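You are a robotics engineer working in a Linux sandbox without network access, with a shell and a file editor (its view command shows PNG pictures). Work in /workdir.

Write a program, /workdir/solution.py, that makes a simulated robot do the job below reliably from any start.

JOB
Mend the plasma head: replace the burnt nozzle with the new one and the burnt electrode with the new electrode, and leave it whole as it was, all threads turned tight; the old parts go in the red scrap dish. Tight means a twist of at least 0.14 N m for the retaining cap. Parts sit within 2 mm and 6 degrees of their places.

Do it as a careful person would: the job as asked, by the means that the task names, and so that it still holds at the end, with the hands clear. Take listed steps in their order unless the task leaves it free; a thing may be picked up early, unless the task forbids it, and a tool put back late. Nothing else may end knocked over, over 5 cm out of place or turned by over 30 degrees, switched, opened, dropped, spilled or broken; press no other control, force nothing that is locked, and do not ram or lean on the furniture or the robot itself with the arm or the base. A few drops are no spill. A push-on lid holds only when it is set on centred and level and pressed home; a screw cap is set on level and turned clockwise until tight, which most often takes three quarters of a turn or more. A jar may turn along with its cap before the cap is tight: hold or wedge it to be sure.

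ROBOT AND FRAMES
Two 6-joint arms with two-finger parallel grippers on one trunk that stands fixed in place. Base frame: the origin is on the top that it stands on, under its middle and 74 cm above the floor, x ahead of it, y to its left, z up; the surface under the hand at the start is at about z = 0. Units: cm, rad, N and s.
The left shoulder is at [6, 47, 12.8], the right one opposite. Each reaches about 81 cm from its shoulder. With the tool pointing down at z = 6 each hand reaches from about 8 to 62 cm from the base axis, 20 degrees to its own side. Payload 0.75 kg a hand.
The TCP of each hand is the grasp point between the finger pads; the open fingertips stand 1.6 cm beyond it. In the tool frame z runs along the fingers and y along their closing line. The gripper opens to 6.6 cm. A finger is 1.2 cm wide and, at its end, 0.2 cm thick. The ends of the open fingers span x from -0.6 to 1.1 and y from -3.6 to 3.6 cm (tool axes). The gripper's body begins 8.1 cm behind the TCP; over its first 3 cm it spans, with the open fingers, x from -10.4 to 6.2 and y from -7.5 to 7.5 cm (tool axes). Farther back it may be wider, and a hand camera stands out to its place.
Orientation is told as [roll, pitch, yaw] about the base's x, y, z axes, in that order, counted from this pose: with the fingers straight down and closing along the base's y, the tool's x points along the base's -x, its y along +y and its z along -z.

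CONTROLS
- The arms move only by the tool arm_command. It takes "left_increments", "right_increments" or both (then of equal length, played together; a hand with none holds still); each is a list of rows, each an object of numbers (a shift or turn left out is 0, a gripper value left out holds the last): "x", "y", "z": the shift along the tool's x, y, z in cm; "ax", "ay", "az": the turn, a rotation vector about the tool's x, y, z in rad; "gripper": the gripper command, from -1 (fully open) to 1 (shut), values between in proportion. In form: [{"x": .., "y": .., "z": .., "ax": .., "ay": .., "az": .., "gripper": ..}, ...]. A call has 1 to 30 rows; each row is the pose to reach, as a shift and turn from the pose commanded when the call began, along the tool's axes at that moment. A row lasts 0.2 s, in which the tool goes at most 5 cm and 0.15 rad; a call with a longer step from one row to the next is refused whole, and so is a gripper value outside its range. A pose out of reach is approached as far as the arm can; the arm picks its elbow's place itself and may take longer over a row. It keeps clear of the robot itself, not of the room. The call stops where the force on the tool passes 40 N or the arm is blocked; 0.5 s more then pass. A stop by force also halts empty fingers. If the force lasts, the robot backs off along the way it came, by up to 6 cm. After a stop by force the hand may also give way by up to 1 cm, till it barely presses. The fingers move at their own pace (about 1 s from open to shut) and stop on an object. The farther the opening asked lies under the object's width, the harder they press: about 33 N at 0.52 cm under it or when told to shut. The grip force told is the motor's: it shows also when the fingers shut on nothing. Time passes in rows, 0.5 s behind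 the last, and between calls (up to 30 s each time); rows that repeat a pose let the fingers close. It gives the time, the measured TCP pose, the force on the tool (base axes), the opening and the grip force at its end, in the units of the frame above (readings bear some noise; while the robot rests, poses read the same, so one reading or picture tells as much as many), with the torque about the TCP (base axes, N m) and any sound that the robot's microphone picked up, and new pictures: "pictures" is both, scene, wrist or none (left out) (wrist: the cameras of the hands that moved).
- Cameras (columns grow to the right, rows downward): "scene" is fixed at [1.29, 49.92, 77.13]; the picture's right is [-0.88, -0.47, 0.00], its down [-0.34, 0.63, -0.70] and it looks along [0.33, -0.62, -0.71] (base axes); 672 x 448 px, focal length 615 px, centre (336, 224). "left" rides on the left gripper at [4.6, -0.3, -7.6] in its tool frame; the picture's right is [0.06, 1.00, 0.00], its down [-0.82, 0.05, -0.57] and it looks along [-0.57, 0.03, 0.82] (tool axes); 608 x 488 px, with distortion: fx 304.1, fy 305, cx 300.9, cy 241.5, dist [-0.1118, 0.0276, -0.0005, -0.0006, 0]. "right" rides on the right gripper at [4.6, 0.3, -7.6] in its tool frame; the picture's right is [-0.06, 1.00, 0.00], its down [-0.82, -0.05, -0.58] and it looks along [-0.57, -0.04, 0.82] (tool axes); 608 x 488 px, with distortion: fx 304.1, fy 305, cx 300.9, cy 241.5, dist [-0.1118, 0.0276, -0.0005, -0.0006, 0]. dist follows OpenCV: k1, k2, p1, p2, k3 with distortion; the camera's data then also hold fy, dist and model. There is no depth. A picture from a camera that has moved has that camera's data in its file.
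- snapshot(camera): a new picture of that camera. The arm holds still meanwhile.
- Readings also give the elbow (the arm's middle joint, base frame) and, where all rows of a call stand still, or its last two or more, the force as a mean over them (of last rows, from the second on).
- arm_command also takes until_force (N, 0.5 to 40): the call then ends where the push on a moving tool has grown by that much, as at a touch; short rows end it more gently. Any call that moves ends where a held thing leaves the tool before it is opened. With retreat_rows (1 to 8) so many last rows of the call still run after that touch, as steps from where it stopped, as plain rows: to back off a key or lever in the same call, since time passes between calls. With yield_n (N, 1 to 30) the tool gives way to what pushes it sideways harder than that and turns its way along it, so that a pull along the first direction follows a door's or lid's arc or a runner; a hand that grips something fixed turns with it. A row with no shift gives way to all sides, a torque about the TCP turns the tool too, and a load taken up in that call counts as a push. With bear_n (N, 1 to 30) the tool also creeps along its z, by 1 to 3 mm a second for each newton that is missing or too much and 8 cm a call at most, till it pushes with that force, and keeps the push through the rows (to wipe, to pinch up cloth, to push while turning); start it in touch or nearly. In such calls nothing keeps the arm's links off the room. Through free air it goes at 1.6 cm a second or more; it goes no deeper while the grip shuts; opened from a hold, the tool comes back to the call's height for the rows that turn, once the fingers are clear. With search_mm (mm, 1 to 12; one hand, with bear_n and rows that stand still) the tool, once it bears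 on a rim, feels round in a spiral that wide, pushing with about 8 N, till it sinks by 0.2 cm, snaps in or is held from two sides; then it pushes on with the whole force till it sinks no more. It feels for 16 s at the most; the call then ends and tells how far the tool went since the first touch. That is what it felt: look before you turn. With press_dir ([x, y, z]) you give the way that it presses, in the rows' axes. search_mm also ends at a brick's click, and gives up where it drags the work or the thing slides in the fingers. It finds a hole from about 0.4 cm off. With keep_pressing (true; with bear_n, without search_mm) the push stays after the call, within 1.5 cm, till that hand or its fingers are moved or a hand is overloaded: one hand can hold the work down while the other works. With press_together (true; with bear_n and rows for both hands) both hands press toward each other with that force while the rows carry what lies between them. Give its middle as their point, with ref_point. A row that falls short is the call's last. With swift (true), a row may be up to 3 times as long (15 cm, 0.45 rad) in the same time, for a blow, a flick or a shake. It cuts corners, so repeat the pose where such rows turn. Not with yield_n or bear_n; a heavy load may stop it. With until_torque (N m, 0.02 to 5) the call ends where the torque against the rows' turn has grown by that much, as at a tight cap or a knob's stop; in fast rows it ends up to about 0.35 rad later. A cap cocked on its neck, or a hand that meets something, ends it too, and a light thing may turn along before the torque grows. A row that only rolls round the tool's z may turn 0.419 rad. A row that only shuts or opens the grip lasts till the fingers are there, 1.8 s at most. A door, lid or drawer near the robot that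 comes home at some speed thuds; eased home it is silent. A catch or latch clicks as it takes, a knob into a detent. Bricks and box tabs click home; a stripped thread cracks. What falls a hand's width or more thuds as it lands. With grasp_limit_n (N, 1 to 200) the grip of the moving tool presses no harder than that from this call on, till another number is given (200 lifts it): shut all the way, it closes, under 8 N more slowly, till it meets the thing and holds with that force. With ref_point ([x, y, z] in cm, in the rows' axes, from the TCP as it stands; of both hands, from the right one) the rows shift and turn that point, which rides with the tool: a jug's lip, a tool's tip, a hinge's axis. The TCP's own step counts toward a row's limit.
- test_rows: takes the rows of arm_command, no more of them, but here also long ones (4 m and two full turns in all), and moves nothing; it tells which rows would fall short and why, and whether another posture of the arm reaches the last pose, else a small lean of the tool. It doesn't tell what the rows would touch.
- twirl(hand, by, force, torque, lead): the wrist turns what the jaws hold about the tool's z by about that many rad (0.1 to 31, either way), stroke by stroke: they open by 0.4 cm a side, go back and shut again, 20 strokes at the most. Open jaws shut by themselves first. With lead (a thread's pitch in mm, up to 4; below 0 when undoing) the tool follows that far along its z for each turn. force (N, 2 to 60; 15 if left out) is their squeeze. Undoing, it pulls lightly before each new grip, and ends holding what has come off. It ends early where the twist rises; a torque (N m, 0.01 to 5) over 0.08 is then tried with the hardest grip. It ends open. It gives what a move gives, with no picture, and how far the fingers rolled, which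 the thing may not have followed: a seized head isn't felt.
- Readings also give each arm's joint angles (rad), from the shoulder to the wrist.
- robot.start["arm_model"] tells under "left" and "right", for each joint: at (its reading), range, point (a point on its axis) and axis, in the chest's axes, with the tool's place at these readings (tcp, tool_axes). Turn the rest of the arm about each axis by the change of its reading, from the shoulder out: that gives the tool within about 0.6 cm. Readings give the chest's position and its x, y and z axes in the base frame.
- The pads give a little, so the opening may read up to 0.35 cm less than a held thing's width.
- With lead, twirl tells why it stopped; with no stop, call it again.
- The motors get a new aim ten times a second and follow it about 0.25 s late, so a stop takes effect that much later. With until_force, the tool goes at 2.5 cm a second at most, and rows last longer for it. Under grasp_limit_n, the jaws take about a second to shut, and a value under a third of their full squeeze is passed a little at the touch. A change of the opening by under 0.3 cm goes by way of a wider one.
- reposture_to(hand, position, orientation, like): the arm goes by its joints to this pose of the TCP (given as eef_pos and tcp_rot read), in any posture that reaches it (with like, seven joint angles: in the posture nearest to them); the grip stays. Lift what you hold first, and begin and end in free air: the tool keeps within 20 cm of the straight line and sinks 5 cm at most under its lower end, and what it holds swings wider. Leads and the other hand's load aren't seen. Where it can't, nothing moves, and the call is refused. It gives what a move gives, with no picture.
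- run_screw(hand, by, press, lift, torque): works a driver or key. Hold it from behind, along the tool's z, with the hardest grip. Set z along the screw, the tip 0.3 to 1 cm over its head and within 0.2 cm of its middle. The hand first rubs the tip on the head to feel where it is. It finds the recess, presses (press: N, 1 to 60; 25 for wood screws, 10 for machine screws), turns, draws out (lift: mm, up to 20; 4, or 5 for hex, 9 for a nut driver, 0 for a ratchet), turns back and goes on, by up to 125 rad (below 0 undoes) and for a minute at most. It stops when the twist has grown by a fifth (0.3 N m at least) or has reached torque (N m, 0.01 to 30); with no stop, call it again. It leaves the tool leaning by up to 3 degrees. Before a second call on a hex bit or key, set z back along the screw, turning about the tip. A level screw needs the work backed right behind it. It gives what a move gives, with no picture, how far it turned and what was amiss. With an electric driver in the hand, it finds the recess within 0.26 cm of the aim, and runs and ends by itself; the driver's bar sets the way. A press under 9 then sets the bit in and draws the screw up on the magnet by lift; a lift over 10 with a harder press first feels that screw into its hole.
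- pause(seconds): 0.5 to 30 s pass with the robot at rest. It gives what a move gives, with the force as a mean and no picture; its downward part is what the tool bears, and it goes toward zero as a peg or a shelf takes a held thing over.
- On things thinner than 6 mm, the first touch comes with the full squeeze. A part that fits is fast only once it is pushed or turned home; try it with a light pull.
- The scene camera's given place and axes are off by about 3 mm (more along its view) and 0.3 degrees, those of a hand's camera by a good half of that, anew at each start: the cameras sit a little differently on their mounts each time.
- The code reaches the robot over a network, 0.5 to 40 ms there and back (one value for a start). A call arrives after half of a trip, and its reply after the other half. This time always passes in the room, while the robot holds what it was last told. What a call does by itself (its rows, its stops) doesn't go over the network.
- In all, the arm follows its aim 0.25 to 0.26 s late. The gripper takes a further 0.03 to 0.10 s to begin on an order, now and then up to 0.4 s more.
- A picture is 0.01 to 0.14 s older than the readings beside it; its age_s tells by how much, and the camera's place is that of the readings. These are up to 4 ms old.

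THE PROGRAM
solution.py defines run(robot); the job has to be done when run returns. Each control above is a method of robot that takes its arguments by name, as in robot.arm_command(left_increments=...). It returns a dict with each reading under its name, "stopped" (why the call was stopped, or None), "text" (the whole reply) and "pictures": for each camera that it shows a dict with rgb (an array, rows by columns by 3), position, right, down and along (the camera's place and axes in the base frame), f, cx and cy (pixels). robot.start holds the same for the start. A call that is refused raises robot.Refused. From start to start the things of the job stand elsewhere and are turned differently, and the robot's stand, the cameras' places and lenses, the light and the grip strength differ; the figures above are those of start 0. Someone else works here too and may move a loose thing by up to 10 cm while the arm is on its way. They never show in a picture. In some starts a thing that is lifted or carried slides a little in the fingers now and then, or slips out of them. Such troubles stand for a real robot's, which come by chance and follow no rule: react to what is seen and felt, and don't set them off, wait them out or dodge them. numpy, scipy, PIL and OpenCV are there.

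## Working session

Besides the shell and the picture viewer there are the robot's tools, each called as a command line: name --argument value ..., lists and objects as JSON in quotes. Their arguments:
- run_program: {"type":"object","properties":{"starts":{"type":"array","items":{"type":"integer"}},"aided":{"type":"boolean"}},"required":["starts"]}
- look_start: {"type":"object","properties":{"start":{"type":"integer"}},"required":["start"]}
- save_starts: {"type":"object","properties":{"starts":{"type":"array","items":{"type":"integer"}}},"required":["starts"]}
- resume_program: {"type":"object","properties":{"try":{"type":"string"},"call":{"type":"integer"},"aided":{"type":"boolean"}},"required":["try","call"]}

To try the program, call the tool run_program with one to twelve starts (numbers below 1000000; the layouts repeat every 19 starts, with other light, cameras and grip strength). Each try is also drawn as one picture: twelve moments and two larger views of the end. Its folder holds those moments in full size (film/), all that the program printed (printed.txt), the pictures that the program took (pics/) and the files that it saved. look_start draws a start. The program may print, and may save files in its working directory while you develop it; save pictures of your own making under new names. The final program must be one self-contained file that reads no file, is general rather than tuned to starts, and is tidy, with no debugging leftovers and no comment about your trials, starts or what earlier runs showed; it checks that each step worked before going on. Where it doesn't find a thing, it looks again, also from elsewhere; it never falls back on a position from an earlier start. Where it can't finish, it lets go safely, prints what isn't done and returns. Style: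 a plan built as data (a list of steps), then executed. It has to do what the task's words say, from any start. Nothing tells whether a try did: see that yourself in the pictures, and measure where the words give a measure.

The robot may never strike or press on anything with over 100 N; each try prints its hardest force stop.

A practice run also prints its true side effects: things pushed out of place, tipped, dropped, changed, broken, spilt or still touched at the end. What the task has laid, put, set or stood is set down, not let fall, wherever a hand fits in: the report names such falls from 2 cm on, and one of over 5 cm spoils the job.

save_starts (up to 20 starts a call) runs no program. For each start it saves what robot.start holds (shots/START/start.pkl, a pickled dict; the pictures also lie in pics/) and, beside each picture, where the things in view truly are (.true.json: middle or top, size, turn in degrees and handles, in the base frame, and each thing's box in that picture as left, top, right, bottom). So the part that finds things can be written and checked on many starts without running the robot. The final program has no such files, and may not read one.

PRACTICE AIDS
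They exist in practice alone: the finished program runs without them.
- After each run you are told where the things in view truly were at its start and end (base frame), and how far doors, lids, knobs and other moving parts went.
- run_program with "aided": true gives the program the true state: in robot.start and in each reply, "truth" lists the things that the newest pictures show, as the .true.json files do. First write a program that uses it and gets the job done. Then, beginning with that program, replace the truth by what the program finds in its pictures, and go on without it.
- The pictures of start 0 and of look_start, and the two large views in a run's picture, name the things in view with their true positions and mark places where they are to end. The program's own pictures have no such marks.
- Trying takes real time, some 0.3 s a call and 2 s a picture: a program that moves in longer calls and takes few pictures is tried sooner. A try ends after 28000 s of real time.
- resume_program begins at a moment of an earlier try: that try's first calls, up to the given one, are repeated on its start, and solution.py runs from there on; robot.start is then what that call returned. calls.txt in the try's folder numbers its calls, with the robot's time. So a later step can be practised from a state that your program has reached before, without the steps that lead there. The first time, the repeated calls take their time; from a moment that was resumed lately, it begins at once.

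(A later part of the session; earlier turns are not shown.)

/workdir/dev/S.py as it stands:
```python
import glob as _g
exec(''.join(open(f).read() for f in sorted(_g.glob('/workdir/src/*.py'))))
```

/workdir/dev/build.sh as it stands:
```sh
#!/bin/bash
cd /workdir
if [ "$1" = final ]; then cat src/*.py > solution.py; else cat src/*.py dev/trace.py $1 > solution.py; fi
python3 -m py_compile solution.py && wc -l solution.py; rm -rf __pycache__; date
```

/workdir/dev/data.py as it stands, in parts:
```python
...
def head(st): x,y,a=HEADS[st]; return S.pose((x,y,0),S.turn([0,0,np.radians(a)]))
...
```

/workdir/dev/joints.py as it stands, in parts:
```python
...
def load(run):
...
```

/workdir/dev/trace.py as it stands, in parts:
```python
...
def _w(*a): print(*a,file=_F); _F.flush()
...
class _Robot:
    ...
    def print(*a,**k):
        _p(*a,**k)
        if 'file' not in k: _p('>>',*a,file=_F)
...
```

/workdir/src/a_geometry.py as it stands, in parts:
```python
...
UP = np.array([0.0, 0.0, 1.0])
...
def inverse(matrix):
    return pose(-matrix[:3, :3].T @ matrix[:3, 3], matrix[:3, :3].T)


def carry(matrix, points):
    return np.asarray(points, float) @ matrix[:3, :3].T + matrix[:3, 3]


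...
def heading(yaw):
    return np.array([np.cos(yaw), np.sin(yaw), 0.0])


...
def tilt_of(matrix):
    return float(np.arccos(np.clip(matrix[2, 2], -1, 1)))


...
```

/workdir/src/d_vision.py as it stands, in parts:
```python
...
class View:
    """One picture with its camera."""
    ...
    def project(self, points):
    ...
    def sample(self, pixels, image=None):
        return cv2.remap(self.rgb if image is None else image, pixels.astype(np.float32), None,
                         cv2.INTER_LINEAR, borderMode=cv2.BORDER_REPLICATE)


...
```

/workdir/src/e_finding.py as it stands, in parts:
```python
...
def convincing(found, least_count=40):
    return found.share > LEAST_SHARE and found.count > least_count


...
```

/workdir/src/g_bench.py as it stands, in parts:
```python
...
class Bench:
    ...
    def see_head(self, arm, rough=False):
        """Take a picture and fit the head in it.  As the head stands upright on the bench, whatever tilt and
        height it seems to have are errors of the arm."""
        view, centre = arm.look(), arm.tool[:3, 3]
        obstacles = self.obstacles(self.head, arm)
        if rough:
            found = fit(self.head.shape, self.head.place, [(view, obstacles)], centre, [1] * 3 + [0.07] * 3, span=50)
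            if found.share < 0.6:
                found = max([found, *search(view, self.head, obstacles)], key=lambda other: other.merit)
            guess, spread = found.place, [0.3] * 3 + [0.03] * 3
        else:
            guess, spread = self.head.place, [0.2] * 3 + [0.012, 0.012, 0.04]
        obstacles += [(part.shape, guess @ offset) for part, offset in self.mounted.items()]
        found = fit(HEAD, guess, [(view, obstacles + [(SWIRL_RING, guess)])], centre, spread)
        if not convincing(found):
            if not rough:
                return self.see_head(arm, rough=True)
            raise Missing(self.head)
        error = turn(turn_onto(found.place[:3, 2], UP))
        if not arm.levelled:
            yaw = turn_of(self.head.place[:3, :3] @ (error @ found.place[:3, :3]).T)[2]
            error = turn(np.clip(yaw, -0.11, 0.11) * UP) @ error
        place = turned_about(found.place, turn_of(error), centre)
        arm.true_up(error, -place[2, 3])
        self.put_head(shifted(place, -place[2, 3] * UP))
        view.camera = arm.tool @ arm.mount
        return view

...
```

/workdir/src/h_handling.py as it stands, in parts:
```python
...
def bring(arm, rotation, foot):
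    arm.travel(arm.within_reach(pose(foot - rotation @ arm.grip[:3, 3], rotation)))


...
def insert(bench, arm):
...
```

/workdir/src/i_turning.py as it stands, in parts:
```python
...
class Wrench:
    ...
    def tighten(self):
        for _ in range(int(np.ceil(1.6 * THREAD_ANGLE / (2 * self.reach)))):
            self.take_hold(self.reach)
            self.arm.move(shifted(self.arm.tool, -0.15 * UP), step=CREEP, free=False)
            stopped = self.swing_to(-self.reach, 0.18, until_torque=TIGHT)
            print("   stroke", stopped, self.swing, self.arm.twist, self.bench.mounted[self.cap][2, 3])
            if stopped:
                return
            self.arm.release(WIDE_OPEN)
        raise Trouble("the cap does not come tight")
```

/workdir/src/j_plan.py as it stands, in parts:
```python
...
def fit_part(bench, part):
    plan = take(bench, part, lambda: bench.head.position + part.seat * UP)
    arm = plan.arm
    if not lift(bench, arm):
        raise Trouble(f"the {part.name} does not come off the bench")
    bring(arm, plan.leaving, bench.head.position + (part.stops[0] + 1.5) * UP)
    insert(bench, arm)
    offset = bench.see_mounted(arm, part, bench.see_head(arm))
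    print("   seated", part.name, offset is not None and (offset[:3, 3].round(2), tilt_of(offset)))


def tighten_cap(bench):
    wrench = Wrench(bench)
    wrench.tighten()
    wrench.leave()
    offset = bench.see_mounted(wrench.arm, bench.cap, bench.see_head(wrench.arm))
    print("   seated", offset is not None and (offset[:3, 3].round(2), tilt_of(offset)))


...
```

View /workdir/runs/011_start4/film.png

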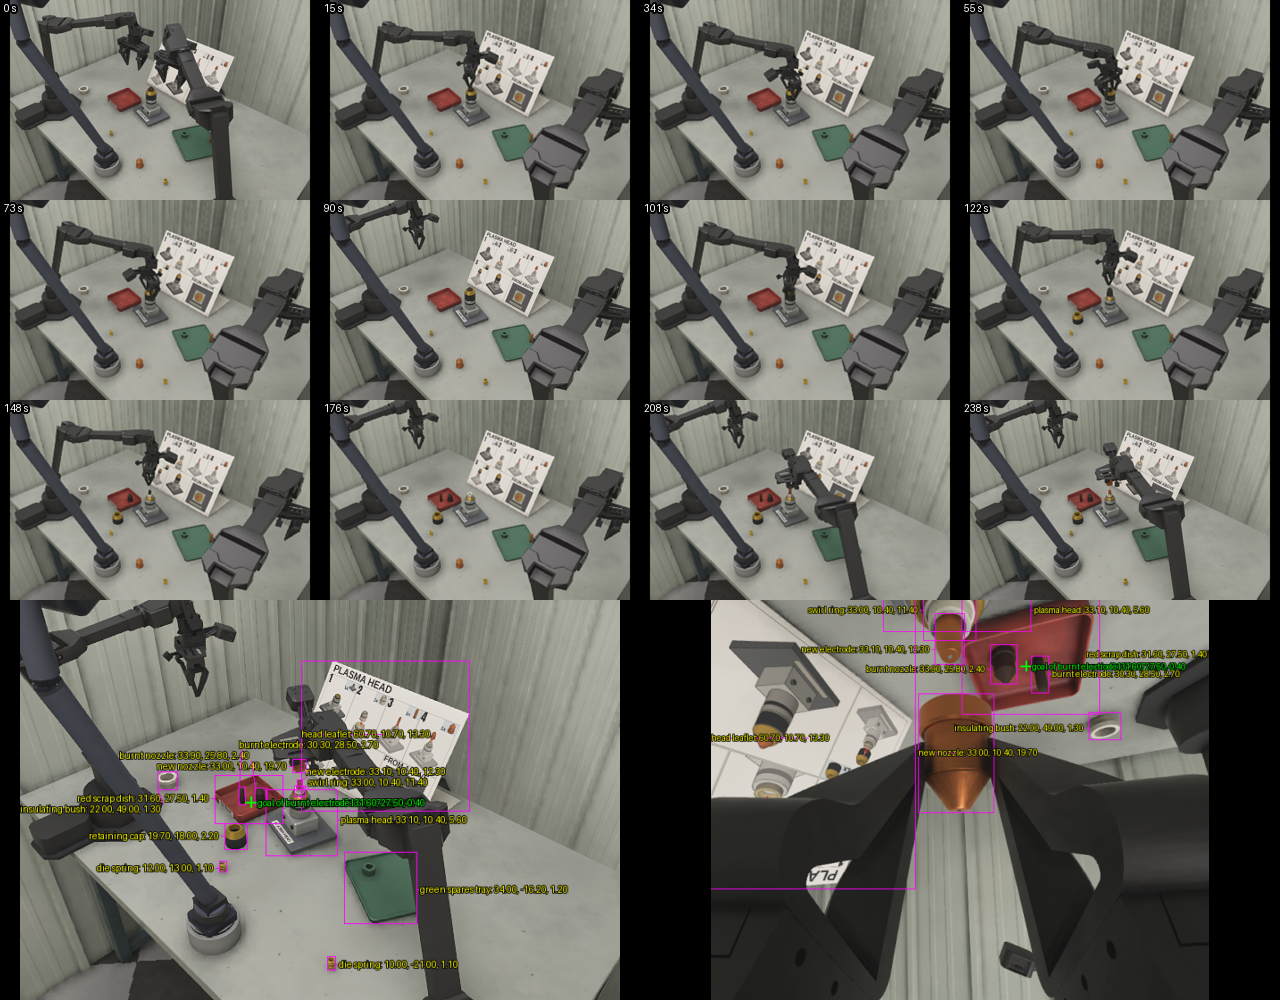

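```bash
cd /workdir && python3 - <<'EOF'
p='src/g_bench.py'; s=open(p).read()
s=s.replace('''        if not convincing(found):
            if not rough:''','''        if not convincing(found, 25):
            if not rough:''')
open(p,'w').write(s)
p='src/j_plan.py'; s=open(p).read()
s=s.replace('''    bring(arm, plan.leaving, bench.head.position + (part.stops[0] + 1.5) * UP)
''','''    bring(arm, plan.leaving, bench.head.position + (part.stops[0] + 1.0) * UP - 6 * plan.leaving[:, 2] * [1, 1, 0])
''')
s=s.replace('''print("   seated", part.name, offset is not None and (offset[:3, 3].round(2), tilt_of(offset)))''','''_w("   seated", part.name, offset is not None and (offset[:3, 3].round(2), tilt_of(offset)))''')
s=s.replace('''print("   seated", offset''','''_w("   seated", offset''')
open(p,'w').write(s)
p='src/i_turning.py'; s=open(p).read()
s=s.replace('print("   stroke"','_w("   stroke"')
open(p,'w').write(s)
EOF
dev/build.sh
```

```text
1490 solution.py
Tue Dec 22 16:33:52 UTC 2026
```

run_program --starts '[1,2,3,4,5,6,7,8,9,10]' --aided true

```text
start 1: the program ran to its end; ended at 190 s after 138 calls; force stops 0; side effects: ts electrode is still touched; picture: runs/012_start1/film.png
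truly, at the start (base frame, cm): plasma head middle [36.8, 7.8, 5.6], turned -86.0 degrees; new electrode middle [21.7, -26.0, 2.3], turned 176.0 degrees; new nozzle middle [15.5, -23.2, 2.0], turned -142.0 degrees; retaining cap middle [36.8, 7.8, 12.3], turned -86.0 degrees; burnt nozzle middle [36.8, 7.8, 13.9], turned -86.0 degrees; red scrap dish top [28.5, 27.7, 0.4], turned -63.0 degrees; green spares tray middle [33.9, -13.4, 1.2], turned -91.0 degrees; red scrap dish middle [28.5, 27.7, 1.4], turned -63.0 degrees; die spring middle [12.0, 13.0, 1.1], turned -85.0 degrees; head leaflet middle [59.4, 10.9, 13.3], turned -86.0 degrees; die spring middle [10.0, -21.0, 1.1], turned -99.0 degrees; insulating bush middle [22.0, 49.0, 1.3], turned -94.0 degrees
truly, at the end (base frame, cm): plasma head middle [37.0, 8.0, 5.6], turned -84.0 degrees; swirl ring middle [36.9, 8.0, 11.4], turned -85.0 degrees; new electrode middle [35.8, 5.9, 17.0], turned 162.0 degrees; new nozzle middle [15.5, -23.2, 2.0], turned -142.0 degrees; retaining cap middle [22.3, 11.3, 2.2], turned -55.0 degrees; burnt nozzle middle [30.7, 26.1, 2.4], turned -74.0 degrees; burnt electrode middle [27.4, 28.5, 2.7], turned -75.0 degrees; red scrap dish top [28.5, 27.7, 0.4], turned -63.0 degrees; head leaflet middle [59.4, 10.9, 13.3], turned -86.0 degrees; insulating bush middle [22.0, 49.0, 1.3], turned -94.0 degrees; green spares tray middle [33.9, -13.4, 1.2], turned -91.0 degrees; red scrap dish middle [28.5, 27.7, 1.4], turned -63.0 degrees; die spring middle [12.0, 13.0, 1.1], turned -85.0 degrees; die spring middle [10.0, -21.0, 1.1], turned -99.0 degrees
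Trouble in 'put the new electrode in': the right arm cannot reach that far

start 2: the program ran to its end; ended at 353 s after 275 calls; force stops 0; side effects: none; picture: runs/012_start2/film.png
truly, at the start (base frame, cm): plasma head middle [25.9, 4.6, 5.6], turned -94.0 degrees; new electrode middle [10.7, -10.7, 2.3], turned 169.0 degrees; new nozzle middle [31.3, -21.0, 2.5], turned -85.0 degrees; retaining cap middle [25.9, 4.6, 12.3], turned -94.0 degrees; burnt nozzle middle [25.9, 4.6, 13.9], turned -94.0 degrees; red scrap dish top [25.6, 29.4, 0.4], turned -80.0 degrees; green spares tray middle [33.2, -15.3, 1.2], turned -95.0 degrees; head leaflet middle [56.5, 16.8, 13.3], turned -96.0 degrees; red scrap dish middle [25.6, 29.4, 1.4], turned -80.0 degrees; die spring middle [12.0, 13.0, 1.1], turned -85.0 degrees; die spring middle [10.0, -21.0, 1.1], turned -99.0 degrees
truly, at the end (base frame, cm): plasma head middle [25.9, 4.6, 5.6], turned -94.0 degrees; new nozzle middle [25.9, 4.5, 13.9], turned -63.0 degrees; retaining cap middle [25.9, 4.6, 12.3], turned -55.0 degrees; burnt nozzle middle [27.7, 27.4, 2.4], turned -70.0 degrees; red scrap dish middle [25.6, 29.4, 1.4], turned -80.0 degrees; green spares tray middle [33.2, -15.3, 1.2], turned -95.0 degrees; head leaflet middle [56.5, 16.8, 13.3], turned -96.0 degrees; die spring middle [10.0, -21.0, 1.1], turned -99.0 degrees; die spring middle [12.0, 13.0, 1.1], turned -85.0 degrees
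The head is mended.

start 3: the program ran to its end; ended at 360 s after 295 calls; force stops 0; side effects: none; picture: runs/012_start3/film.png
truly, at the start (base frame, cm): plasma head middle [35.9, 8.3, 5.6], turned -121.0 degrees; new electrode middle [13.8, -22.7, 2.3], turned -17.0 degrees; new nozzle middle [14.0, 8.3, 2.0], turned 67.0 degrees; retaining cap middle [35.9, 8.3, 12.3], turned -121.0 degrees; burnt nozzle middle [35.9, 8.3, 13.9], turned -121.0 degrees; red scrap dish top [36.5, 30.3, 0.4], turned -86.0 degrees; green spares tray middle [38.2, -16.1, 1.2], turned -109.0 degrees; red scrap dish middle [36.5, 30.3, 1.4], turned -86.0 degrees; head leaflet middle [61.0, 7.0, 13.3], turned -90.0 degrees; die spring middle [10.0, -21.0, 1.1], turned -99.0 degrees; insulating bush middle [22.0, 49.0, 1.3], turned -94.0 degrees; die spring middle [12.0, 13.0, 1.1], turned -85.0 degrees
truly, at the end (base frame, cm): plasma head middle [35.7, 8.3, 5.6], turned -123.0 degrees; new nozzle middle [35.7, 8.3, 14.0], turned 76.0 degrees; retaining cap middle [35.7, 8.3, 12.3], turned -79.0 degrees; burnt nozzle middle [38.7, 29.0, 2.4], turned -103.0 degrees; burnt electrode middle [35.1, 31.0, 2.7], turned -100.0 degrees; red scrap dish top [36.5, 30.3, 0.4], turned -86.0 degrees; insulating bush middle [22.0, 49.0, 1.3], turned -94.0 degrees; red scrap dish middle [36.5, 30.3, 1.4], turned -86.0 degrees; green spares tray middle [38.2, -16.1, 1.2], turned -109.0 degrees; die spring middle [10.0, -21.0, 1.1], turned -99.0 degrees
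Trouble in 'put the cap on': the retaining cap is not where it was
The head is mended.

start 4: the program ran to its end; ended at 188 s after 132 calls; force stops 0; side effects: ts electrode is still touched; picture: runs/012_start4/film.png
truly, at the start (base frame, cm): plasma head middle [33.8, 10.4, 5.6], turned -103.0 degrees; new electrode middle [38.4, -20.7, 2.8], turned 72.0 degrees; new nozzle middle [9.0, -8.3, 2.0], turned -101.0 degrees; retaining cap middle [33.8, 10.4, 12.3], turned -103.0 degrees; burnt nozzle middle [33.8, 10.4, 13.9], turned -103.0 degrees; red scrap dish top [31.6, 27.5, 0.4], turned -99.0 degrees; red scrap dish middle [31.6, 27.5, 1.4], turned -99.0 degrees; green spares tray middle [34.0, -16.2, 1.2], turned -120.0 degrees; die spring middle [12.0, 13.0, 1.1], turned -85.0 degrees; head leaflet middle [60.7, 10.7, 13.3], turned -91.0 degrees; die spring middle [10.0, -21.0, 1.1], turned -99.0 degrees; insulating bush middle [22.0, 49.0, 1.3], turned -94.0 degrees
truly, at the end (base frame, cm): plasma head middle [33.7, 10.4, 5.6], turned -104.0 degrees; swirl ring middle [33.7, 10.4, 11.4], turned -101.0 degrees; new electrode middle [32.4, 7.6, 17.0], turned 118.0 degrees; new nozzle middle [9.0, -8.3, 2.0], turned -101.0 degrees; retaining cap middle [19.1, 13.8, 2.2], turned -78.0 degrees; burnt nozzle middle [33.4, 25.2, 2.4], turned -80.0 degrees; burnt electrode middle [30.4, 28.3, 2.7], turned -89.0 degrees; red scrap dish top [31.6, 27.5, 0.4], turned -99.0 degrees; insulating bush middle [22.0, 49.0, 1.3], turned -94.0 degrees; red scrap dish middle [31.6, 27.5, 1.4], turned -99.0 degrees; die spring middle [12.0, 13.0, 1.1], turned -85.0 degrees; green spares tray middle [34.0, -16.2, 1.2], turned -120.0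 degrees; head leaflet middle [60.7, 10.7, 13.3], turned -91.0 degrees; die spring middle [10.0, -21.0, 1.1], turned -99.0 degrees
Trouble in 'put the new electrode in': the right arm cannot reach that far

start 5: the program ran to its end; ended at 205 s after 154 calls; force stops 0; side effects: ts electrode is still touched; picture: runs/012_start5/film.png
truly, at the start (base frame, cm): plasma head middle [35.6, -0.6, 5.6], turned -62.0 degrees; new electrode middle [20.1, -10.4, 2.3], turned -133.0 degrees; new nozzle middle [29.6, -22.8, 2.5], turned -17.0 degrees; retaining cap middle [35.6, -0.6, 12.3], turned -62.0 degrees; burnt nozzle middle [35.6, -0.6, 13.9], turned -62.0 degrees; red scrap dish top [25.2, 19.2, 0.4], turned -81.0 degrees; red scrap dish middle [25.2, 19.2, 1.4], turned -81.0 degrees; green spares tray middle [25.8, -26.5, 1.2], turned -61.0 degrees; head leaflet middle [59.0, -0.5, 13.3], turned -89.0 degrees; die spring middle [12.0, 3.0, 1.1], turned -85.0 degrees; insulating bush middle [22.0, 39.0, 1.3], turned -94.0 degrees
truly, at the end (base frame, cm): plasma head middle [35.7, -0.4, 5.6], turned -61.0 degrees; swirl ring middle [35.7, -0.5, 11.4], turned -58.0 degrees; new electrode middle [35.7, -0.6, 13.1], turned -147.0 degrees; new nozzle middle [29.6, -22.8, 2.5], turned -17.0 degrees; burnt nozzle middle [27.0, 16.8, 2.4], turned -64.0 degrees; burnt electrode middle [24.5, 20.2, 2.7], turned -57.0 degrees; red scrap dish top [25.2, 19.2, 0.4], turned -81.0 degrees; head leaflet middle [59.0, -0.5, 13.3], turned -89.0 degrees; red scrap dish middle [25.2, 19.2, 1.4], turned -81.0 degrees; insulating bush middle [22.0, 39.0, 1.3], turned -94.0 degrees; die spring middle [12.0, 3.0, 1.1], turned -85.0 degrees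; green spares tray middle [25.8, -26.5, 1.2], turned -61.0 degrees
Trouble in 'put the new electrode in': the new electrode cannot be made out in the fingers

start 6: the program ran to its end; ended at 363 s after 291 calls; force stops 0; side effects: none; picture: runs/012_start6/film.png
truly, at the start (base frame, cm): plasma head middle [40.6, 11.0, 5.6], turned -79.0 degrees; new electrode middle [20.1, -8.0, 2.3], turned -51.0 degrees; new nozzle middle [31.0, -29.9, 2.0], turned -94.0 degrees; retaining cap middle [40.6, 11.0, 12.3], turned -79.0 degrees; burnt nozzle middle [40.6, 11.0, 13.9], turned -79.0 degrees; red scrap dish top [24.3, 13.4, 0.4], turned -4.0 degrees; green spares tray middle [34.4, -13.0, 1.2], turned -81.0 degrees; red scrap dish middle [24.3, 13.4, 1.4], turned -4.0 degrees; die spring middle [12.0, 13.0, 1.1], turned -85.0 degrees; head leaflet middle [59.6, 4.7, 13.3], turned -88.0 degrees; die spring middle [10.0, -21.0, 1.1], turned -99.0 degrees; insulating bush middle [22.0, 49.0, 1.3], turned -94.0 degrees
truly, at the end (base frame, cm): plasma head middle [40.6, 11.0, 5.6], turned -79.0 degrees; new nozzle middle [40.6, 11.0, 13.9], turned -109.0 degrees; retaining cap middle [40.6, 11.0, 12.3], turned -36.0 degrees; burnt nozzle middle [25.7, 11.0, 2.4], turned -95.0 degrees; burnt electrode middle [23.5, 14.8, 2.7], turned -94.0 degrees; red scrap dish top [24.3, 13.4, 0.4], turned -4.0 degrees; insulating bush middle [22.0, 49.0, 1.3], turned -94.0 degrees; die spring middle [10.0, -21.0, 1.1], turned -99.0 degrees; green spares tray middle [34.4, -13.0, 1.2], turned -81.0 degrees; red scrap dish middle [24.3, 13.4, 1.4], turned -4.0 degrees
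The head is mended.

start 7: the program ran to its end; ended at 197 s after 150 calls; force stops 0; side effects: ts electrode is still touched; picture: runs/012_start7/film.png
truly, at the start (base frame, cm): plasma head middle [35.4, 7.9, 5.6], turned -146.0 degrees; new electrode middle [37.8, -17.2, 2.8], turned 6.0 degrees; new nozzle middle [28.1, -18.5, 2.5], turned -138.0 degrees; retaining cap middle [35.4, 7.9, 12.3], turned -146.0 degrees; burnt nozzle middle [35.4, 7.9, 13.9], turned -146.0 degrees; red scrap dish top [24.0, 27.0, 0.4], turned -95.0 degrees; green spares tray middle [34.9, -14.4, 1.2], turned -122.0 degrees; red scrap dish middle [24.0, 27.0, 1.4], turned -95.0 degrees; die spring middle [12.0, 13.0, 1.1], turned -85.0 degrees; head leaflet middle [59.6, 14.5, 13.3], turned -89.0 degrees; die spring middle [10.0, -21.0, 1.1], turned -99.0 degrees; insulating bush middle [22.0, 49.0, 1.3], turned -94.0 degrees
truly, at the end (base frame, cm): plasma head middle [35.4, 7.9, 5.6], turned -146.0 degrees; swirl ring middle [35.4, 7.8, 11.4], turned -147.0 degrees; new electrode middle [35.4, 7.7, 12.9], turned 23.0 degrees; new nozzle middle [28.1, -18.5, 2.5], turned -138.0 degrees; retaining cap middle [20.7, 11.1, 2.2], turned -119.0 degrees; burnt nozzle middle [25.5, 24.6, 2.4], turned -140.0 degrees; burnt electrode middle [22.9, 28.0, 2.7], turned -139.0 degrees; red scrap dish top [24.0, 27.0, 0.4], turned -95.0 degrees; head leaflet middle [59.6, 14.5, 13.3], turned -89.0 degrees; green spares tray middle [34.9, -14.4, 1.2], turned -122.0 degrees; red scrap dish middle [24.0, 27.0, 1.4], turned -95.0 degrees; insulating bush middle [22.0, 49.0, 1.3], turned -94.0 degrees; die spring middle [12.0, 13.0, 1.1], turned -85.0 degrees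; die spring middle [10.0, -21.0, 1.1], turned -99.0 degrees
Trouble in 'put the new electrode in': the new electrode cannot be made out in the fingers

start 8: the program ran to its end; ended at 339 s after 271 calls; force stops 0; side effects: none; picture: runs/012_start8/film.png
truly, at the start (base frame, cm): plasma head middle [37.9, -2.5, 5.6], turned -96.0 degrees; new electrode middle [26.6, -17.8, 2.8], turned 123.0 degrees; new nozzle middle [25.7, -31.2, 2.5], turned -88.0 degrees; retaining cap middle [37.9, -2.5, 12.3], turned -96.0 degrees; burnt nozzle middle [37.9, -2.5, 13.9], turned -96.0 degrees; red scrap dish top [28.7, 21.2, 0.4], turned -99.0 degrees; green spares tray middle [24.2, -26.4, 1.2], turned -61.0 degrees; red scrap dish middle [28.7, 21.2, 1.4], turned -99.0 degrees; die spring middle [12.0, 3.0, 1.1], turned -85.0 degrees; die spring middle [10.0, -31.0, 1.1], turned -99.0 degrees; head leaflet middle [60.1, -5.4, 13.3], turned -85.0 degrees; insulating bush middle [22.0, 39.0, 1.3], turned -94.0 degrees
truly, at the end (base frame, cm): plasma head middle [37.9, -2.4, 5.6], turned -97.0 degrees; new nozzle middle [37.8, -2.5, 13.9], turned -75.0 degrees; retaining cap middle [37.9, -2.4, 12.3], turned -111.0 degrees; burnt nozzle middle [30.7, 19.0, 2.4], turned -87.0 degrees; burnt electrode middle [27.8, 22.4, 2.7], turned -88.0 degrees; red scrap dish top [28.7, 21.2, 0.4], turned -99.0 degrees; insulating bush middle [22.0, 39.0, 1.3], turned -94.0 degrees; green spares tray middle [24.2, -26.4, 1.2], turned -61.0 degrees; red scrap dish middle [28.7, 21.2, 1.4], turned -99.0 degrees; die spring middle [10.0, -31.0, 1.1], turned -99.0 degrees
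The head is mended.

start 9: the program ran to its end; ended at 347 s after 293 calls; force stops 0; side effects: none; picture: runs/012_start9/film.png
truly, at the start (base frame, cm): plasma head middle [24.2, -1.7, 5.6], turned -73.0 degrees; new electrode middle [27.0, -28.4, 2.8], turned -28.0 degrees; new nozzle middle [37.6, -23.3, 2.5], turned -71.0 degrees; retaining cap middle [24.2, -1.7, 12.3], turned -73.0 degrees; burnt nozzle middle [24.2, -1.7, 13.9], turned -73.0 degrees; red scrap dish top [33.8, 21.3, 0.4], turned -116.0 degrees; red scrap dish middle [33.8, 21.3, 1.4], turned -116.0 degrees; head leaflet middle [59.0, -2.6, 13.3], turned -93.0 degrees; green spares tray middle [34.1, -27.8, 1.2], turned -115.0 degrees; die spring middle [12.0, 3.0, 1.1], turned -85.0 degrees; die spring middle [10.0, -31.0, 1.1], turned -99.0 degrees
truly, at the end (base frame, cm): plasma head middle [24.2, -1.7, 5.6], turned -73.0 degrees; new nozzle middle [24.1, -1.7, 13.9], turned -39.0 degrees; retaining cap middle [24.2, -1.7, 12.3], turned -33.0 degrees; burnt nozzle middle [35.8, 19.2, 2.4], turned -47.0 degrees; burnt electrode middle [32.5, 22.3, 2.7], turned -49.0 degrees; red scrap dish top [33.8, 21.3, 0.4], turned -116.0 degrees; green spares tray middle [34.1, -27.8, 1.2], turned -115.0 degrees; red scrap dish middle [33.8, 21.3, 1.4], turned -116.0 degrees; die spring middle [10.0, -31.0, 1.1], turned -99.0 degrees
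The head is mended.

start 10: the program ran to its end; ended at 198 s after 145 calls; force stops 0; side effects: ts electrode is still touched; picture: runs/012_start10/film.png
truly, at the start (base frame, cm): plasma head middle [31.9, -0.8, 5.6], turned -90.0 degrees; new electrode middle [35.6, -22.8, 2.8], turned 7.0 degrees; new nozzle middle [32.5, -17.1, 2.5], turned 121.0 degrees; retaining cap middle [31.9, -0.8, 12.3], turned -90.0 degrees; burnt nozzle middle [31.9, -0.8, 13.9], turned -90.0 degrees; red scrap dish top [25.4, 21.2, 0.4], turned -74.0 degrees; green spares tray middle [31.8, -23.8, 1.2], turned -80.0 degrees; red scrap dish middle [25.4, 21.2, 1.4], turned -74.0 degrees; head leaflet middle [57.4, -10.4, 13.3], turned -76.0 degrees; die spring middle [12.0, 3.0, 1.1], turned -85.0 degrees; die spring middle [10.0, -31.0, 1.1], turned -99.0 degrees; insulating bush middle [22.0, 39.0, 1.3], turned -94.0 degrees
truly, at the end (base frame, cm): plasma head middle [31.9, -0.8, 5.6], turned -90.0 degrees; swirl ring middle [31.8, -0.7, 11.4], turned -91.0 degrees; new electrode middle [31.8, -0.9, 15.3], turned 27.0 degrees; new nozzle middle [32.5, -17.1, 2.5], turned 121.0 degrees; retaining cap middle [19.9, -9.2, 2.2], turned -40.0 degrees; burnt nozzle middle [27.0, 18.8, 2.4], turned -82.0 degrees; burnt electrode middle [24.4, 22.5, 2.7], turned -81.0 degrees; red scrap dish top [25.4, 21.2, 0.4], turned -74.0 degrees; die spring middle [12.0, 3.0, 1.1], turned -85.0 degrees; insulating bush middle [22.0, 39.0, 1.3], turned -94.0 degrees; head leaflet middle [57.4, -10.4, 13.3], turned -76.0 degrees; red scrap dish middle [25.4, 21.2, 1.4], turned -74.0 degrees; green spares tray middle [31.8, -23.8, 1.2], turned -80.0 degrees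; die spring middle [10.0, -31.0, 1.1], turned -99.0 degrees
Trouble in 'put the new electrode in': the new electrode cannot be made out in the fingers
```

```bash
cd /workdir; for k in 1 4 5 7 10; do echo "--- $k"; cut -c1-170 runs/012_start$k/trace.txt | sed -n '/== put the new electrode/,$p' | sed -n '/bring<fit_part/,$p' | sed -e 's/ b[ne]\[[^ ]*//g; s/ rc\[[^ ]*//; s/ nn\[[^ ]*//' | grep -v 'move<settle\|see_head<watch' | tail -14; done
```

```text
--- 1
137 t190 r n20 move<travel<bring<fit_part [35.58  6.42 18.85] F [11.0, 19.7, 4.0] Tz -0.01 w 1.2
138 snapshot right ne[35.8,5.9,17.0]/1
      fit see_head<insert 0.90/341 at [36.79  8.51  0.14] tilt 0.4 moved [-0.01 -0.05  0.12]
      fit see_head<insert 0.93/301 at [36.78  8.5   0.15] tilt 0.3 moved [0.   0.   0.02]
      fit see_held<insert 0.68/102 at [35.9   6.84 14.71] tilt 7.2 moved [0.   0.01 0.28]
>> Trouble in 'put the new electrode in': the right arm cannot reach that far
wall 265.7720286846161 cpu 9.695204857
--- 4
131 t188 r n19 move<travel<bring<fit_part [32.57  6.7  18.91] F [9.5, 18.3, 4.6] Tz 0.0 w 1.21
132 snapshot right ne[32.4,7.6,17.0]/0
      fit see_head<insert 0.90/342 at [34.07  9.62 -0.13] tilt 0.2 moved [-0.03  0.12 -0.13]
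      fit see_head<insert 0.94/303 at [34.07  9.63 -0.13] tilt 0.3 moved [ 0.01 -0.   -0.  ]
      fit see_held<insert 0.68/104 at [33.04  7.39 14.92] tilt 10.2 moved [ 0.01 -0.01  0.08]
>> Trouble in 'put the new electrode in': the right arm cannot reach that far
wall 260.1810414791107 cpu 9.043325078
--- 5
147 t201 r n4 move<push_home<insert<fit_part [35.49 -1.   17.21] F [11.0, 15.8, 4.4] Tz -0.01 w 1.2
148 snapshot right ne[35.5,-0.6,15.2]/2
      fit see_held<watch 0.61/92 at [35.59 -0.97 12.58] tilt 0.5 moved [ 0.  0. -0.]
149 t202 r n2 move<push_home<insert<fit_part [35.51 -1.06 17.09] F [1.6, 2.5, 3.9] Tz -0.06 w 1.2
150 snapshot right sr[35.7,-0.4,11.4]/1 ne[35.5,-0.7,15.1]/2
      fit see_held<watch 0.58/82 at [35.54 -1.05 12.47] tilt 0.3 moved [-0.01 -0.    0.01]
151 t204 r n5 move<push_home<insert<fit_part [35.61 -1.01 15.64] F [2.6, 3.2, 4.0] Tz -0.03 w 1.2
152 snapshot right sr[35.7,-0.5,11.5]/3 ne[35.7,-0.6,13.6]/2
      fit see_held<watch 0.49/52 at [35.65 -1.05 11.02] tilt 0.6 moved [-0. -0. -0.]
153 t205 r n3 move<push_home<insert<fit_part [35.65 -1.02 15.16] F [11.5, 14.1, 2.8] Tz 0.03 w 1.2
154 snapshot right sr[35.7,-0.5,11.4]/0 ne[35.7,-0.6,13.1]/3
      fit see_held<watch 0.44/43 at [35.72 -0.95 10.5 ] tilt 0.7 moved [ 0.02  0.02 -0.03]
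>> Trouble in 'put the new electrode in': the new electrode cannot be made out in the fingers
wall 303.51565289497375 cpu 11.668634344
--- 7
      fit see_held<watch 0.63/95 at [35.74  7.41 13.57] tilt 1.6 moved [ 0.04  0.06 -0.05]
144 snapshot right ne[35.4,7.7,15.8]/3
      fit see_held<watch 0.62/93 at [35.86  7.6  13.27] tilt 0.5 moved [ 0.03  0.04 -0.02]
145 t194 r n4 move<push_home<insert<fit_part [35.48  7.05 16.93] F [11.8, 20.7, 3.7] Tz 0.03 w 1.22
146 snapshot right sr[35.4,7.9,11.4]/0 ne[35.3,7.7,14.8]/4
      fit see_held<watch 0.61/92 at [35.93  7.66 12.29] tilt 2.6 moved [-0.02 -0.02  0.02]
147 t196 r n6 move<push_home<insert<fit_part [35.52  7.15 16.  ] F [-9.8, -16.7, -5.6] Tz -0.01 w 1.23
148 snapshot right sr[35.4,7.8,11.5]/3 ne[35.4,7.7,13.8]/1
      fit see_held<watch 0.55/59 at [35.8   7.47 11.35] tilt 1.5 moved [-0.04 -0.07  0.04]
149 t197 r n4 move<push_home<insert<fit_part [35.54  7.13 15.12] F [12.4, 21.2, 3.3] Tz 0.02 w 1.23
150 snapshot right sr[35.4,7.8,11.4]/1 ne[35.4,7.7,12.9]/3
      fit see_held<watch 0.43/39 at [35.92  7.64 10.47] tilt 1.1 moved [ 0.03  0.05 -0.03]
>> Trouble in 'put the new electrode in': the new electrode cannot be made out in the fingers
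wall 287.7682554721832 cpu 10.275720547
--- 10
142 t196 r n17 move<travel<bring<fit_part [32.1  -0.38 18.95] F [11.0, 20.4, 6.2] Tz -0.01 w 1.2
143 snapshot right ne[31.8,-0.3,16.0]/2
      fit see_head<insert 0.66/321 at [32.   -1.17 -0.05] tilt 0.2 moved [-0.26 -1.01 -0.05]
      fit see_head<insert 0.78/299 at [32.   -1.16 -0.05] tilt 0.1 moved [-0.01 -0.    0.  ]
      fit see_held<insert 0.55/83 at [31.88 -0.76 14.69] tilt 3.5 moved [ 0.05  0.07 -0.28]
145 snapshot right ne[31.8,-0.9,15.3]/3
      fit see_held<watch 0.42/64 at [31.88 -1.48 13.72] tilt 5.2 moved [ 0.02  0.04 -0.21]
>> Trouble in 'put the new electrode in': the new electrode cannot be made out in the fingers
wall 287.05339789390564 cpu 10.379001747
```

```bash
cd /workdir && python3 dev/fits.py 012_start1 a 138 && python3 dev/fits.py 012_start4 b 132 && python3 dev/fits.py 012_start10 c 143 145 && python3 dev/fits.py 012_start5 d 148 154 && python3 - <<'EOF'
import cv2,numpy as np
a,b,c,d=[cv2.imread(f'/workdir/view/{x}.png') for x in 'abcd']
cv2.imwrite('/workdir/view/e.png',np.vstack([np.hstack([a,c]),np.hstack([b,d])]))
EOF
cut -c1-170 runs/012_start10/trace.txt | sed -n '/== put the new electrode/,$p' | tail -22 | head -12
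```

```text
      fit see_loose<sight 0.99/153 at [ 35.7  -23.15   0.46] tilt 0.3 moved [-0.03 -0.06  0.11]
133 t184 r n3 move<settle<close_in<take [ 35.82 -22.86   5.04] F [1.7, 1.5, 4.2] Tz -0.04 w 3.46
134 t185 r n1 move<settle<close_in<take [ 35.79 -22.99   4.93] F [-2.3, -2.3, 1.2] Tz -0.01 w 3.46
135 snapshot right 
      fit see_loose<sight 0.97/149 at [ 35.7  -23.13   0.51] tilt 0.4 moved [0.   0.02 0.06]
136 t186 r n1 move<settle<close_in<take [ 35.91 -22.91   4.61] F [2.3, 1.6, 4.6] Tz -0.04 w 3.46
137 t187 r n1 move<settle<close_in<take [ 35.9  -22.92   4.58] F [1.5, 2.6, 5.5] Tz -0.03 w 3.46
138 t188 r n1 move<settle<close_in<take [ 35.89 -22.93   4.56] F [1.0, 0.1, 4.8] Tz 0.03 w 3.46
139 t189 r n5 shut<grasp<take<fit_part [ 35.92 -22.93   4.56] F [-1.7, -1.1, -0.5] Tz -0.04 w 1.19
140 t190 r n4 move<lift<fit_part<<module> [ 35.96 -22.91   5.37] F [-1.4, -0.4, -7.4] Tz -0.03 w 1.18
141 t192 r n5 move<lift<fit_part<<module> [ 35.95 -22.91   7.52] F [-0.8, -0.8, -6.5] Tz 0.0 w 1.3
142 t196 r n17 move<travel<bring<fit_part [32.1  -0.38 18.95] F [11.0, 20.4, 6.2] Tz -0.01 w 1.2
```

View /workdir/view/e.png

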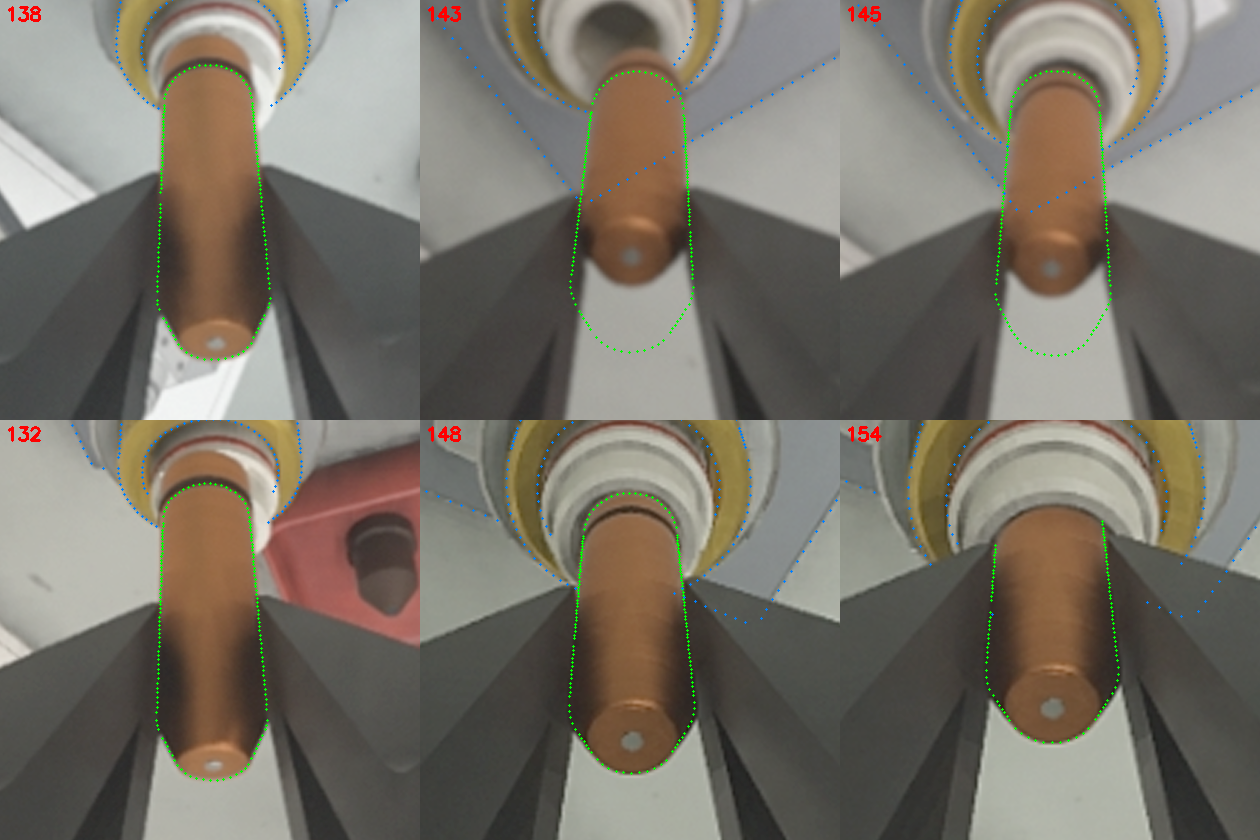

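```bash
cd /workdir && cat > dev/L.py <<'EOF'
import sys, pickle, glob, json, cv2, numpy as np
sys.path.insert(0,'/workdir/dev')
import S
np.set_printoptions(suppress=True,linewidth=250,precision=2)
class Run:
    def __init__(s,name):
        s.name=name; s.start,s.log,s.fits=pickle.load(open(f'/workdir/runs/{name}/log.pkl','rb'))
        s.snaps=[n for n,(nm,k,o) in enumerate(s.log,1) if nm=='snapshot']
        s.files=[f for f in sorted(glob.glob(f'/workdir/runs/{name}/pics/*.png'),key=lambda f:int(f.split('/')[-1].split('_')[0])) if not f.split('/')[-1].startswith('000')]
    def view(s,n,camera=None):
        f=s.files[s.snaps.index(n)]; cam=s.log[n-1][1]['camera']
        p=dict(s.start['pictures'][cam]); p['rgb']=cv2.imread(f)[...,::-1]
        v=S.View(p)
        if camera is not None: v.camera=camera
        return v
    def truth(s,n): return {t['name']:t for t in s.log[n-1][2].get('truth',[]) if 'centre' in t}
EOF
cat > dev/band.py <<'EOF'
from L import *
prof=[]; top=[]
for name in ['012_start%d'%k for k in (2,3,6,8,9,5,7)]:
    r=Run(name)
    for n,who,px,place,cam,*_ in r.fits:
        if who.startswith('see_loose<sight') and 135<len(px)<165:
            v=r.view(n,cam); eye=S.carry(S.inverse(place),cam[:3,3]); a=np.arctan2(eye[1],eye[0])
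            zs=np.arange(0,1.6,0.04); pts=np.array([[0.65*S.heading(a+d)+z*S.UP for d in(-.5,-.25,0,.25,.5)] for z in zs])
            c=v.sample(v.project(S.carry(place,pts))).mean(1)
            if (c@S.COPPER)[-1]>20 and c.mean(1).min()<0.7*c.mean(1)[-1]:
                prof.append(c@S.COPPER); rs=np.arange(0,.45,.03)
                pts=np.array([[q*S.heading(a+d)+4.6*S.UP for d in(-1.57,1.57)] for q in rs]); top.append(v.sample(v.project(S.carry(place,pts))).mean(1)@S.COPPER)
print(len(prof)); print(np.c_[zs,np.mean(prof,0)].T); print(np.c_[rs,np.mean(top,0)].T)
print([round(float(zs[5+np.argmin(p[5:])]),2) for p in prof])
EOF
cd dev && python3 band.py
```

```text
17
[[ 0.    0.04  0.08  0.12  0.16  0.2   0.24  0.28  0.32  0.36  0.4   0.44  0.48  0.52  0.56  0.6   0.64  0.68  0.72  0.76  0.8   0.84  0.88  0.92  0.96  1.    1.04  1.08  1.12  1.16  1.2   1.24  1.28  1.32  1.36  1.4   1.44  1.48  1.52  1.56]
 [17.05 19.66 22.69 25.79 28.49 30.68 32.2  33.23 33.88 34.34 34.56 34.4  33.6  32.21 30.63 29.56 29.52 30.79 33.42 36.98 40.64 43.74 46.08 47.77 49.03 50.   50.77 51.35 51.82 52.22 52.54 52.85 53.2  53.54 53.82 54.06 54.26 54.45 54.67 54.91]]
[[ 0.    0.03  0.06  0.09  0.12  0.15  0.18  0.21  0.24  0.27  0.3   0.33  0.36  0.39  0.42  0.45]
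 [10.27 12.94 20.88 32.27 43.99 52.45 56.85 58.43 58.8  58.91 58.85 58.29 56.41 51.7  43.12 31.55]]
[0.2, 0.6, 0.64, 0.64, 0.64, 0.2, 0.2, 0.2, 0.36, 0.56, 0.2, 0.2, 0.2, 0.36, 0.2, 0.64, 0.64]
```

```bash
cd /workdir && python3 dev/fits.py 011_start0 a 168 174 196 213 232 199 && python3 dev/fits.py 012_start3 b $(grep -B1 'see_loose' runs/012_start3/trace.txt | grep snapshot | awk '{print $1}' | tail -6) && python3 - <<'EOF'
import cv2,numpy as np
a,b=[cv2.imread(f'/workdir/view/{x}.png') for x in 'ab']
cv2.imwrite('/workdir/view/e.png',np.vstack([a,b[:420]]))
EOF
cut -c1-170 runs/012_start3/trace.txt | sed -n '/== put the cap on/,$p' | head -24
```

```text
== put the cap on
212 t255 l n14 move<travel<take<fit_part [22.2  14.56  9.41] F [1.4, -2.1, 4.8] Tz -0.01 w 6.59
213 snapshot left rc[19.8,20.0,2.2]/0
>> Trouble in 'put the cap on': the retaining cap is not where it was
214 t259 l n20 move<travel<go_home<locate [32.05 44.99 26.23] F [-7.4, -0.1, -6.9] Tz 0.01 w 6.59
215 snapshot scene rc[19.5,20.6,2.2]/0 be[35.1,31.0,2.7]/0
== put the cap on
216 t263 l n17 move<travel<take<fit_part [19.27 20.84  9.51] F [1.3, -2.6, 5.9] Tz -0.06 w 6.59
217 snapshot left 
      fit see_loose<sight 0.67/223 at [19.2  20.8  -0.02] tilt 0.3 moved [ 0.  0. -0.]
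218 t265 l n3 move<settle<close_in<take [19.44 20.39  6.9 ] F [1.4, -2.2, 5.4] Tz 0.02 w 6.59
219 snapshot left 
      fit see_loose<sight 0.68/215 at [19.27 20.79 -0.04] tilt 0.4 moved [ 0.07 -0.01 -0.02]
220 t266 l n4 move<settle<close_in<take [19.56 20.47  3.42] F [1.0, -2.0, 5.7] Tz -0.03 w 6.59
221 t267 l n1 move<settle<close_in<take [19.4  20.4   3.27] F [0.4, -0.7, 4.5] Tz -0.03 w 6.59
222 snapshot left 
      fit see_loose<sight 0.67/193 at [19.29 20.8  -0.02] tilt 0.6 moved [0.02 0.02 0.02]
223 t268 l n1 move<settle<close_in<take [19.43 20.37  2.92] F [1.3, -2.6, 6.0] Tz 0.0 w 6.59
224 t268 l n1 move<settle<close_in<take [19.42 20.4   2.85] F [1.6, -1.4, 4.9] Tz 0.02 w 6.59
225 t269 l n1 move<settle<close_in<take [19.41 20.53  2.84] F [0.6, 0.8, -3.3] Tz 0.02 w 6.59
226 t270 l n5 shut<grasp<take<fit_part [19.38 20.55  2.87] F [-1.0, 1.8, -0.7] Tz -0.04 w 4.87
227 t272 l n4 move<lift<fit_part<<module> [19.49 20.47  3.97] F [-0.7, 1.1, -8.7] Tz 0.06 w 4.87
228 t273 l n4 move<lift<fit_part<<module> [19.45 20.48  6.01] F [-0.7, 0.6, -8.6] Tz 0.03 w 4.87
229 t277 l n16 move<travel<bring<fit_part [35.87  8.37 20.69] F [12.2, -15.8, 5.3] Tz -0.02 w 4.87
```

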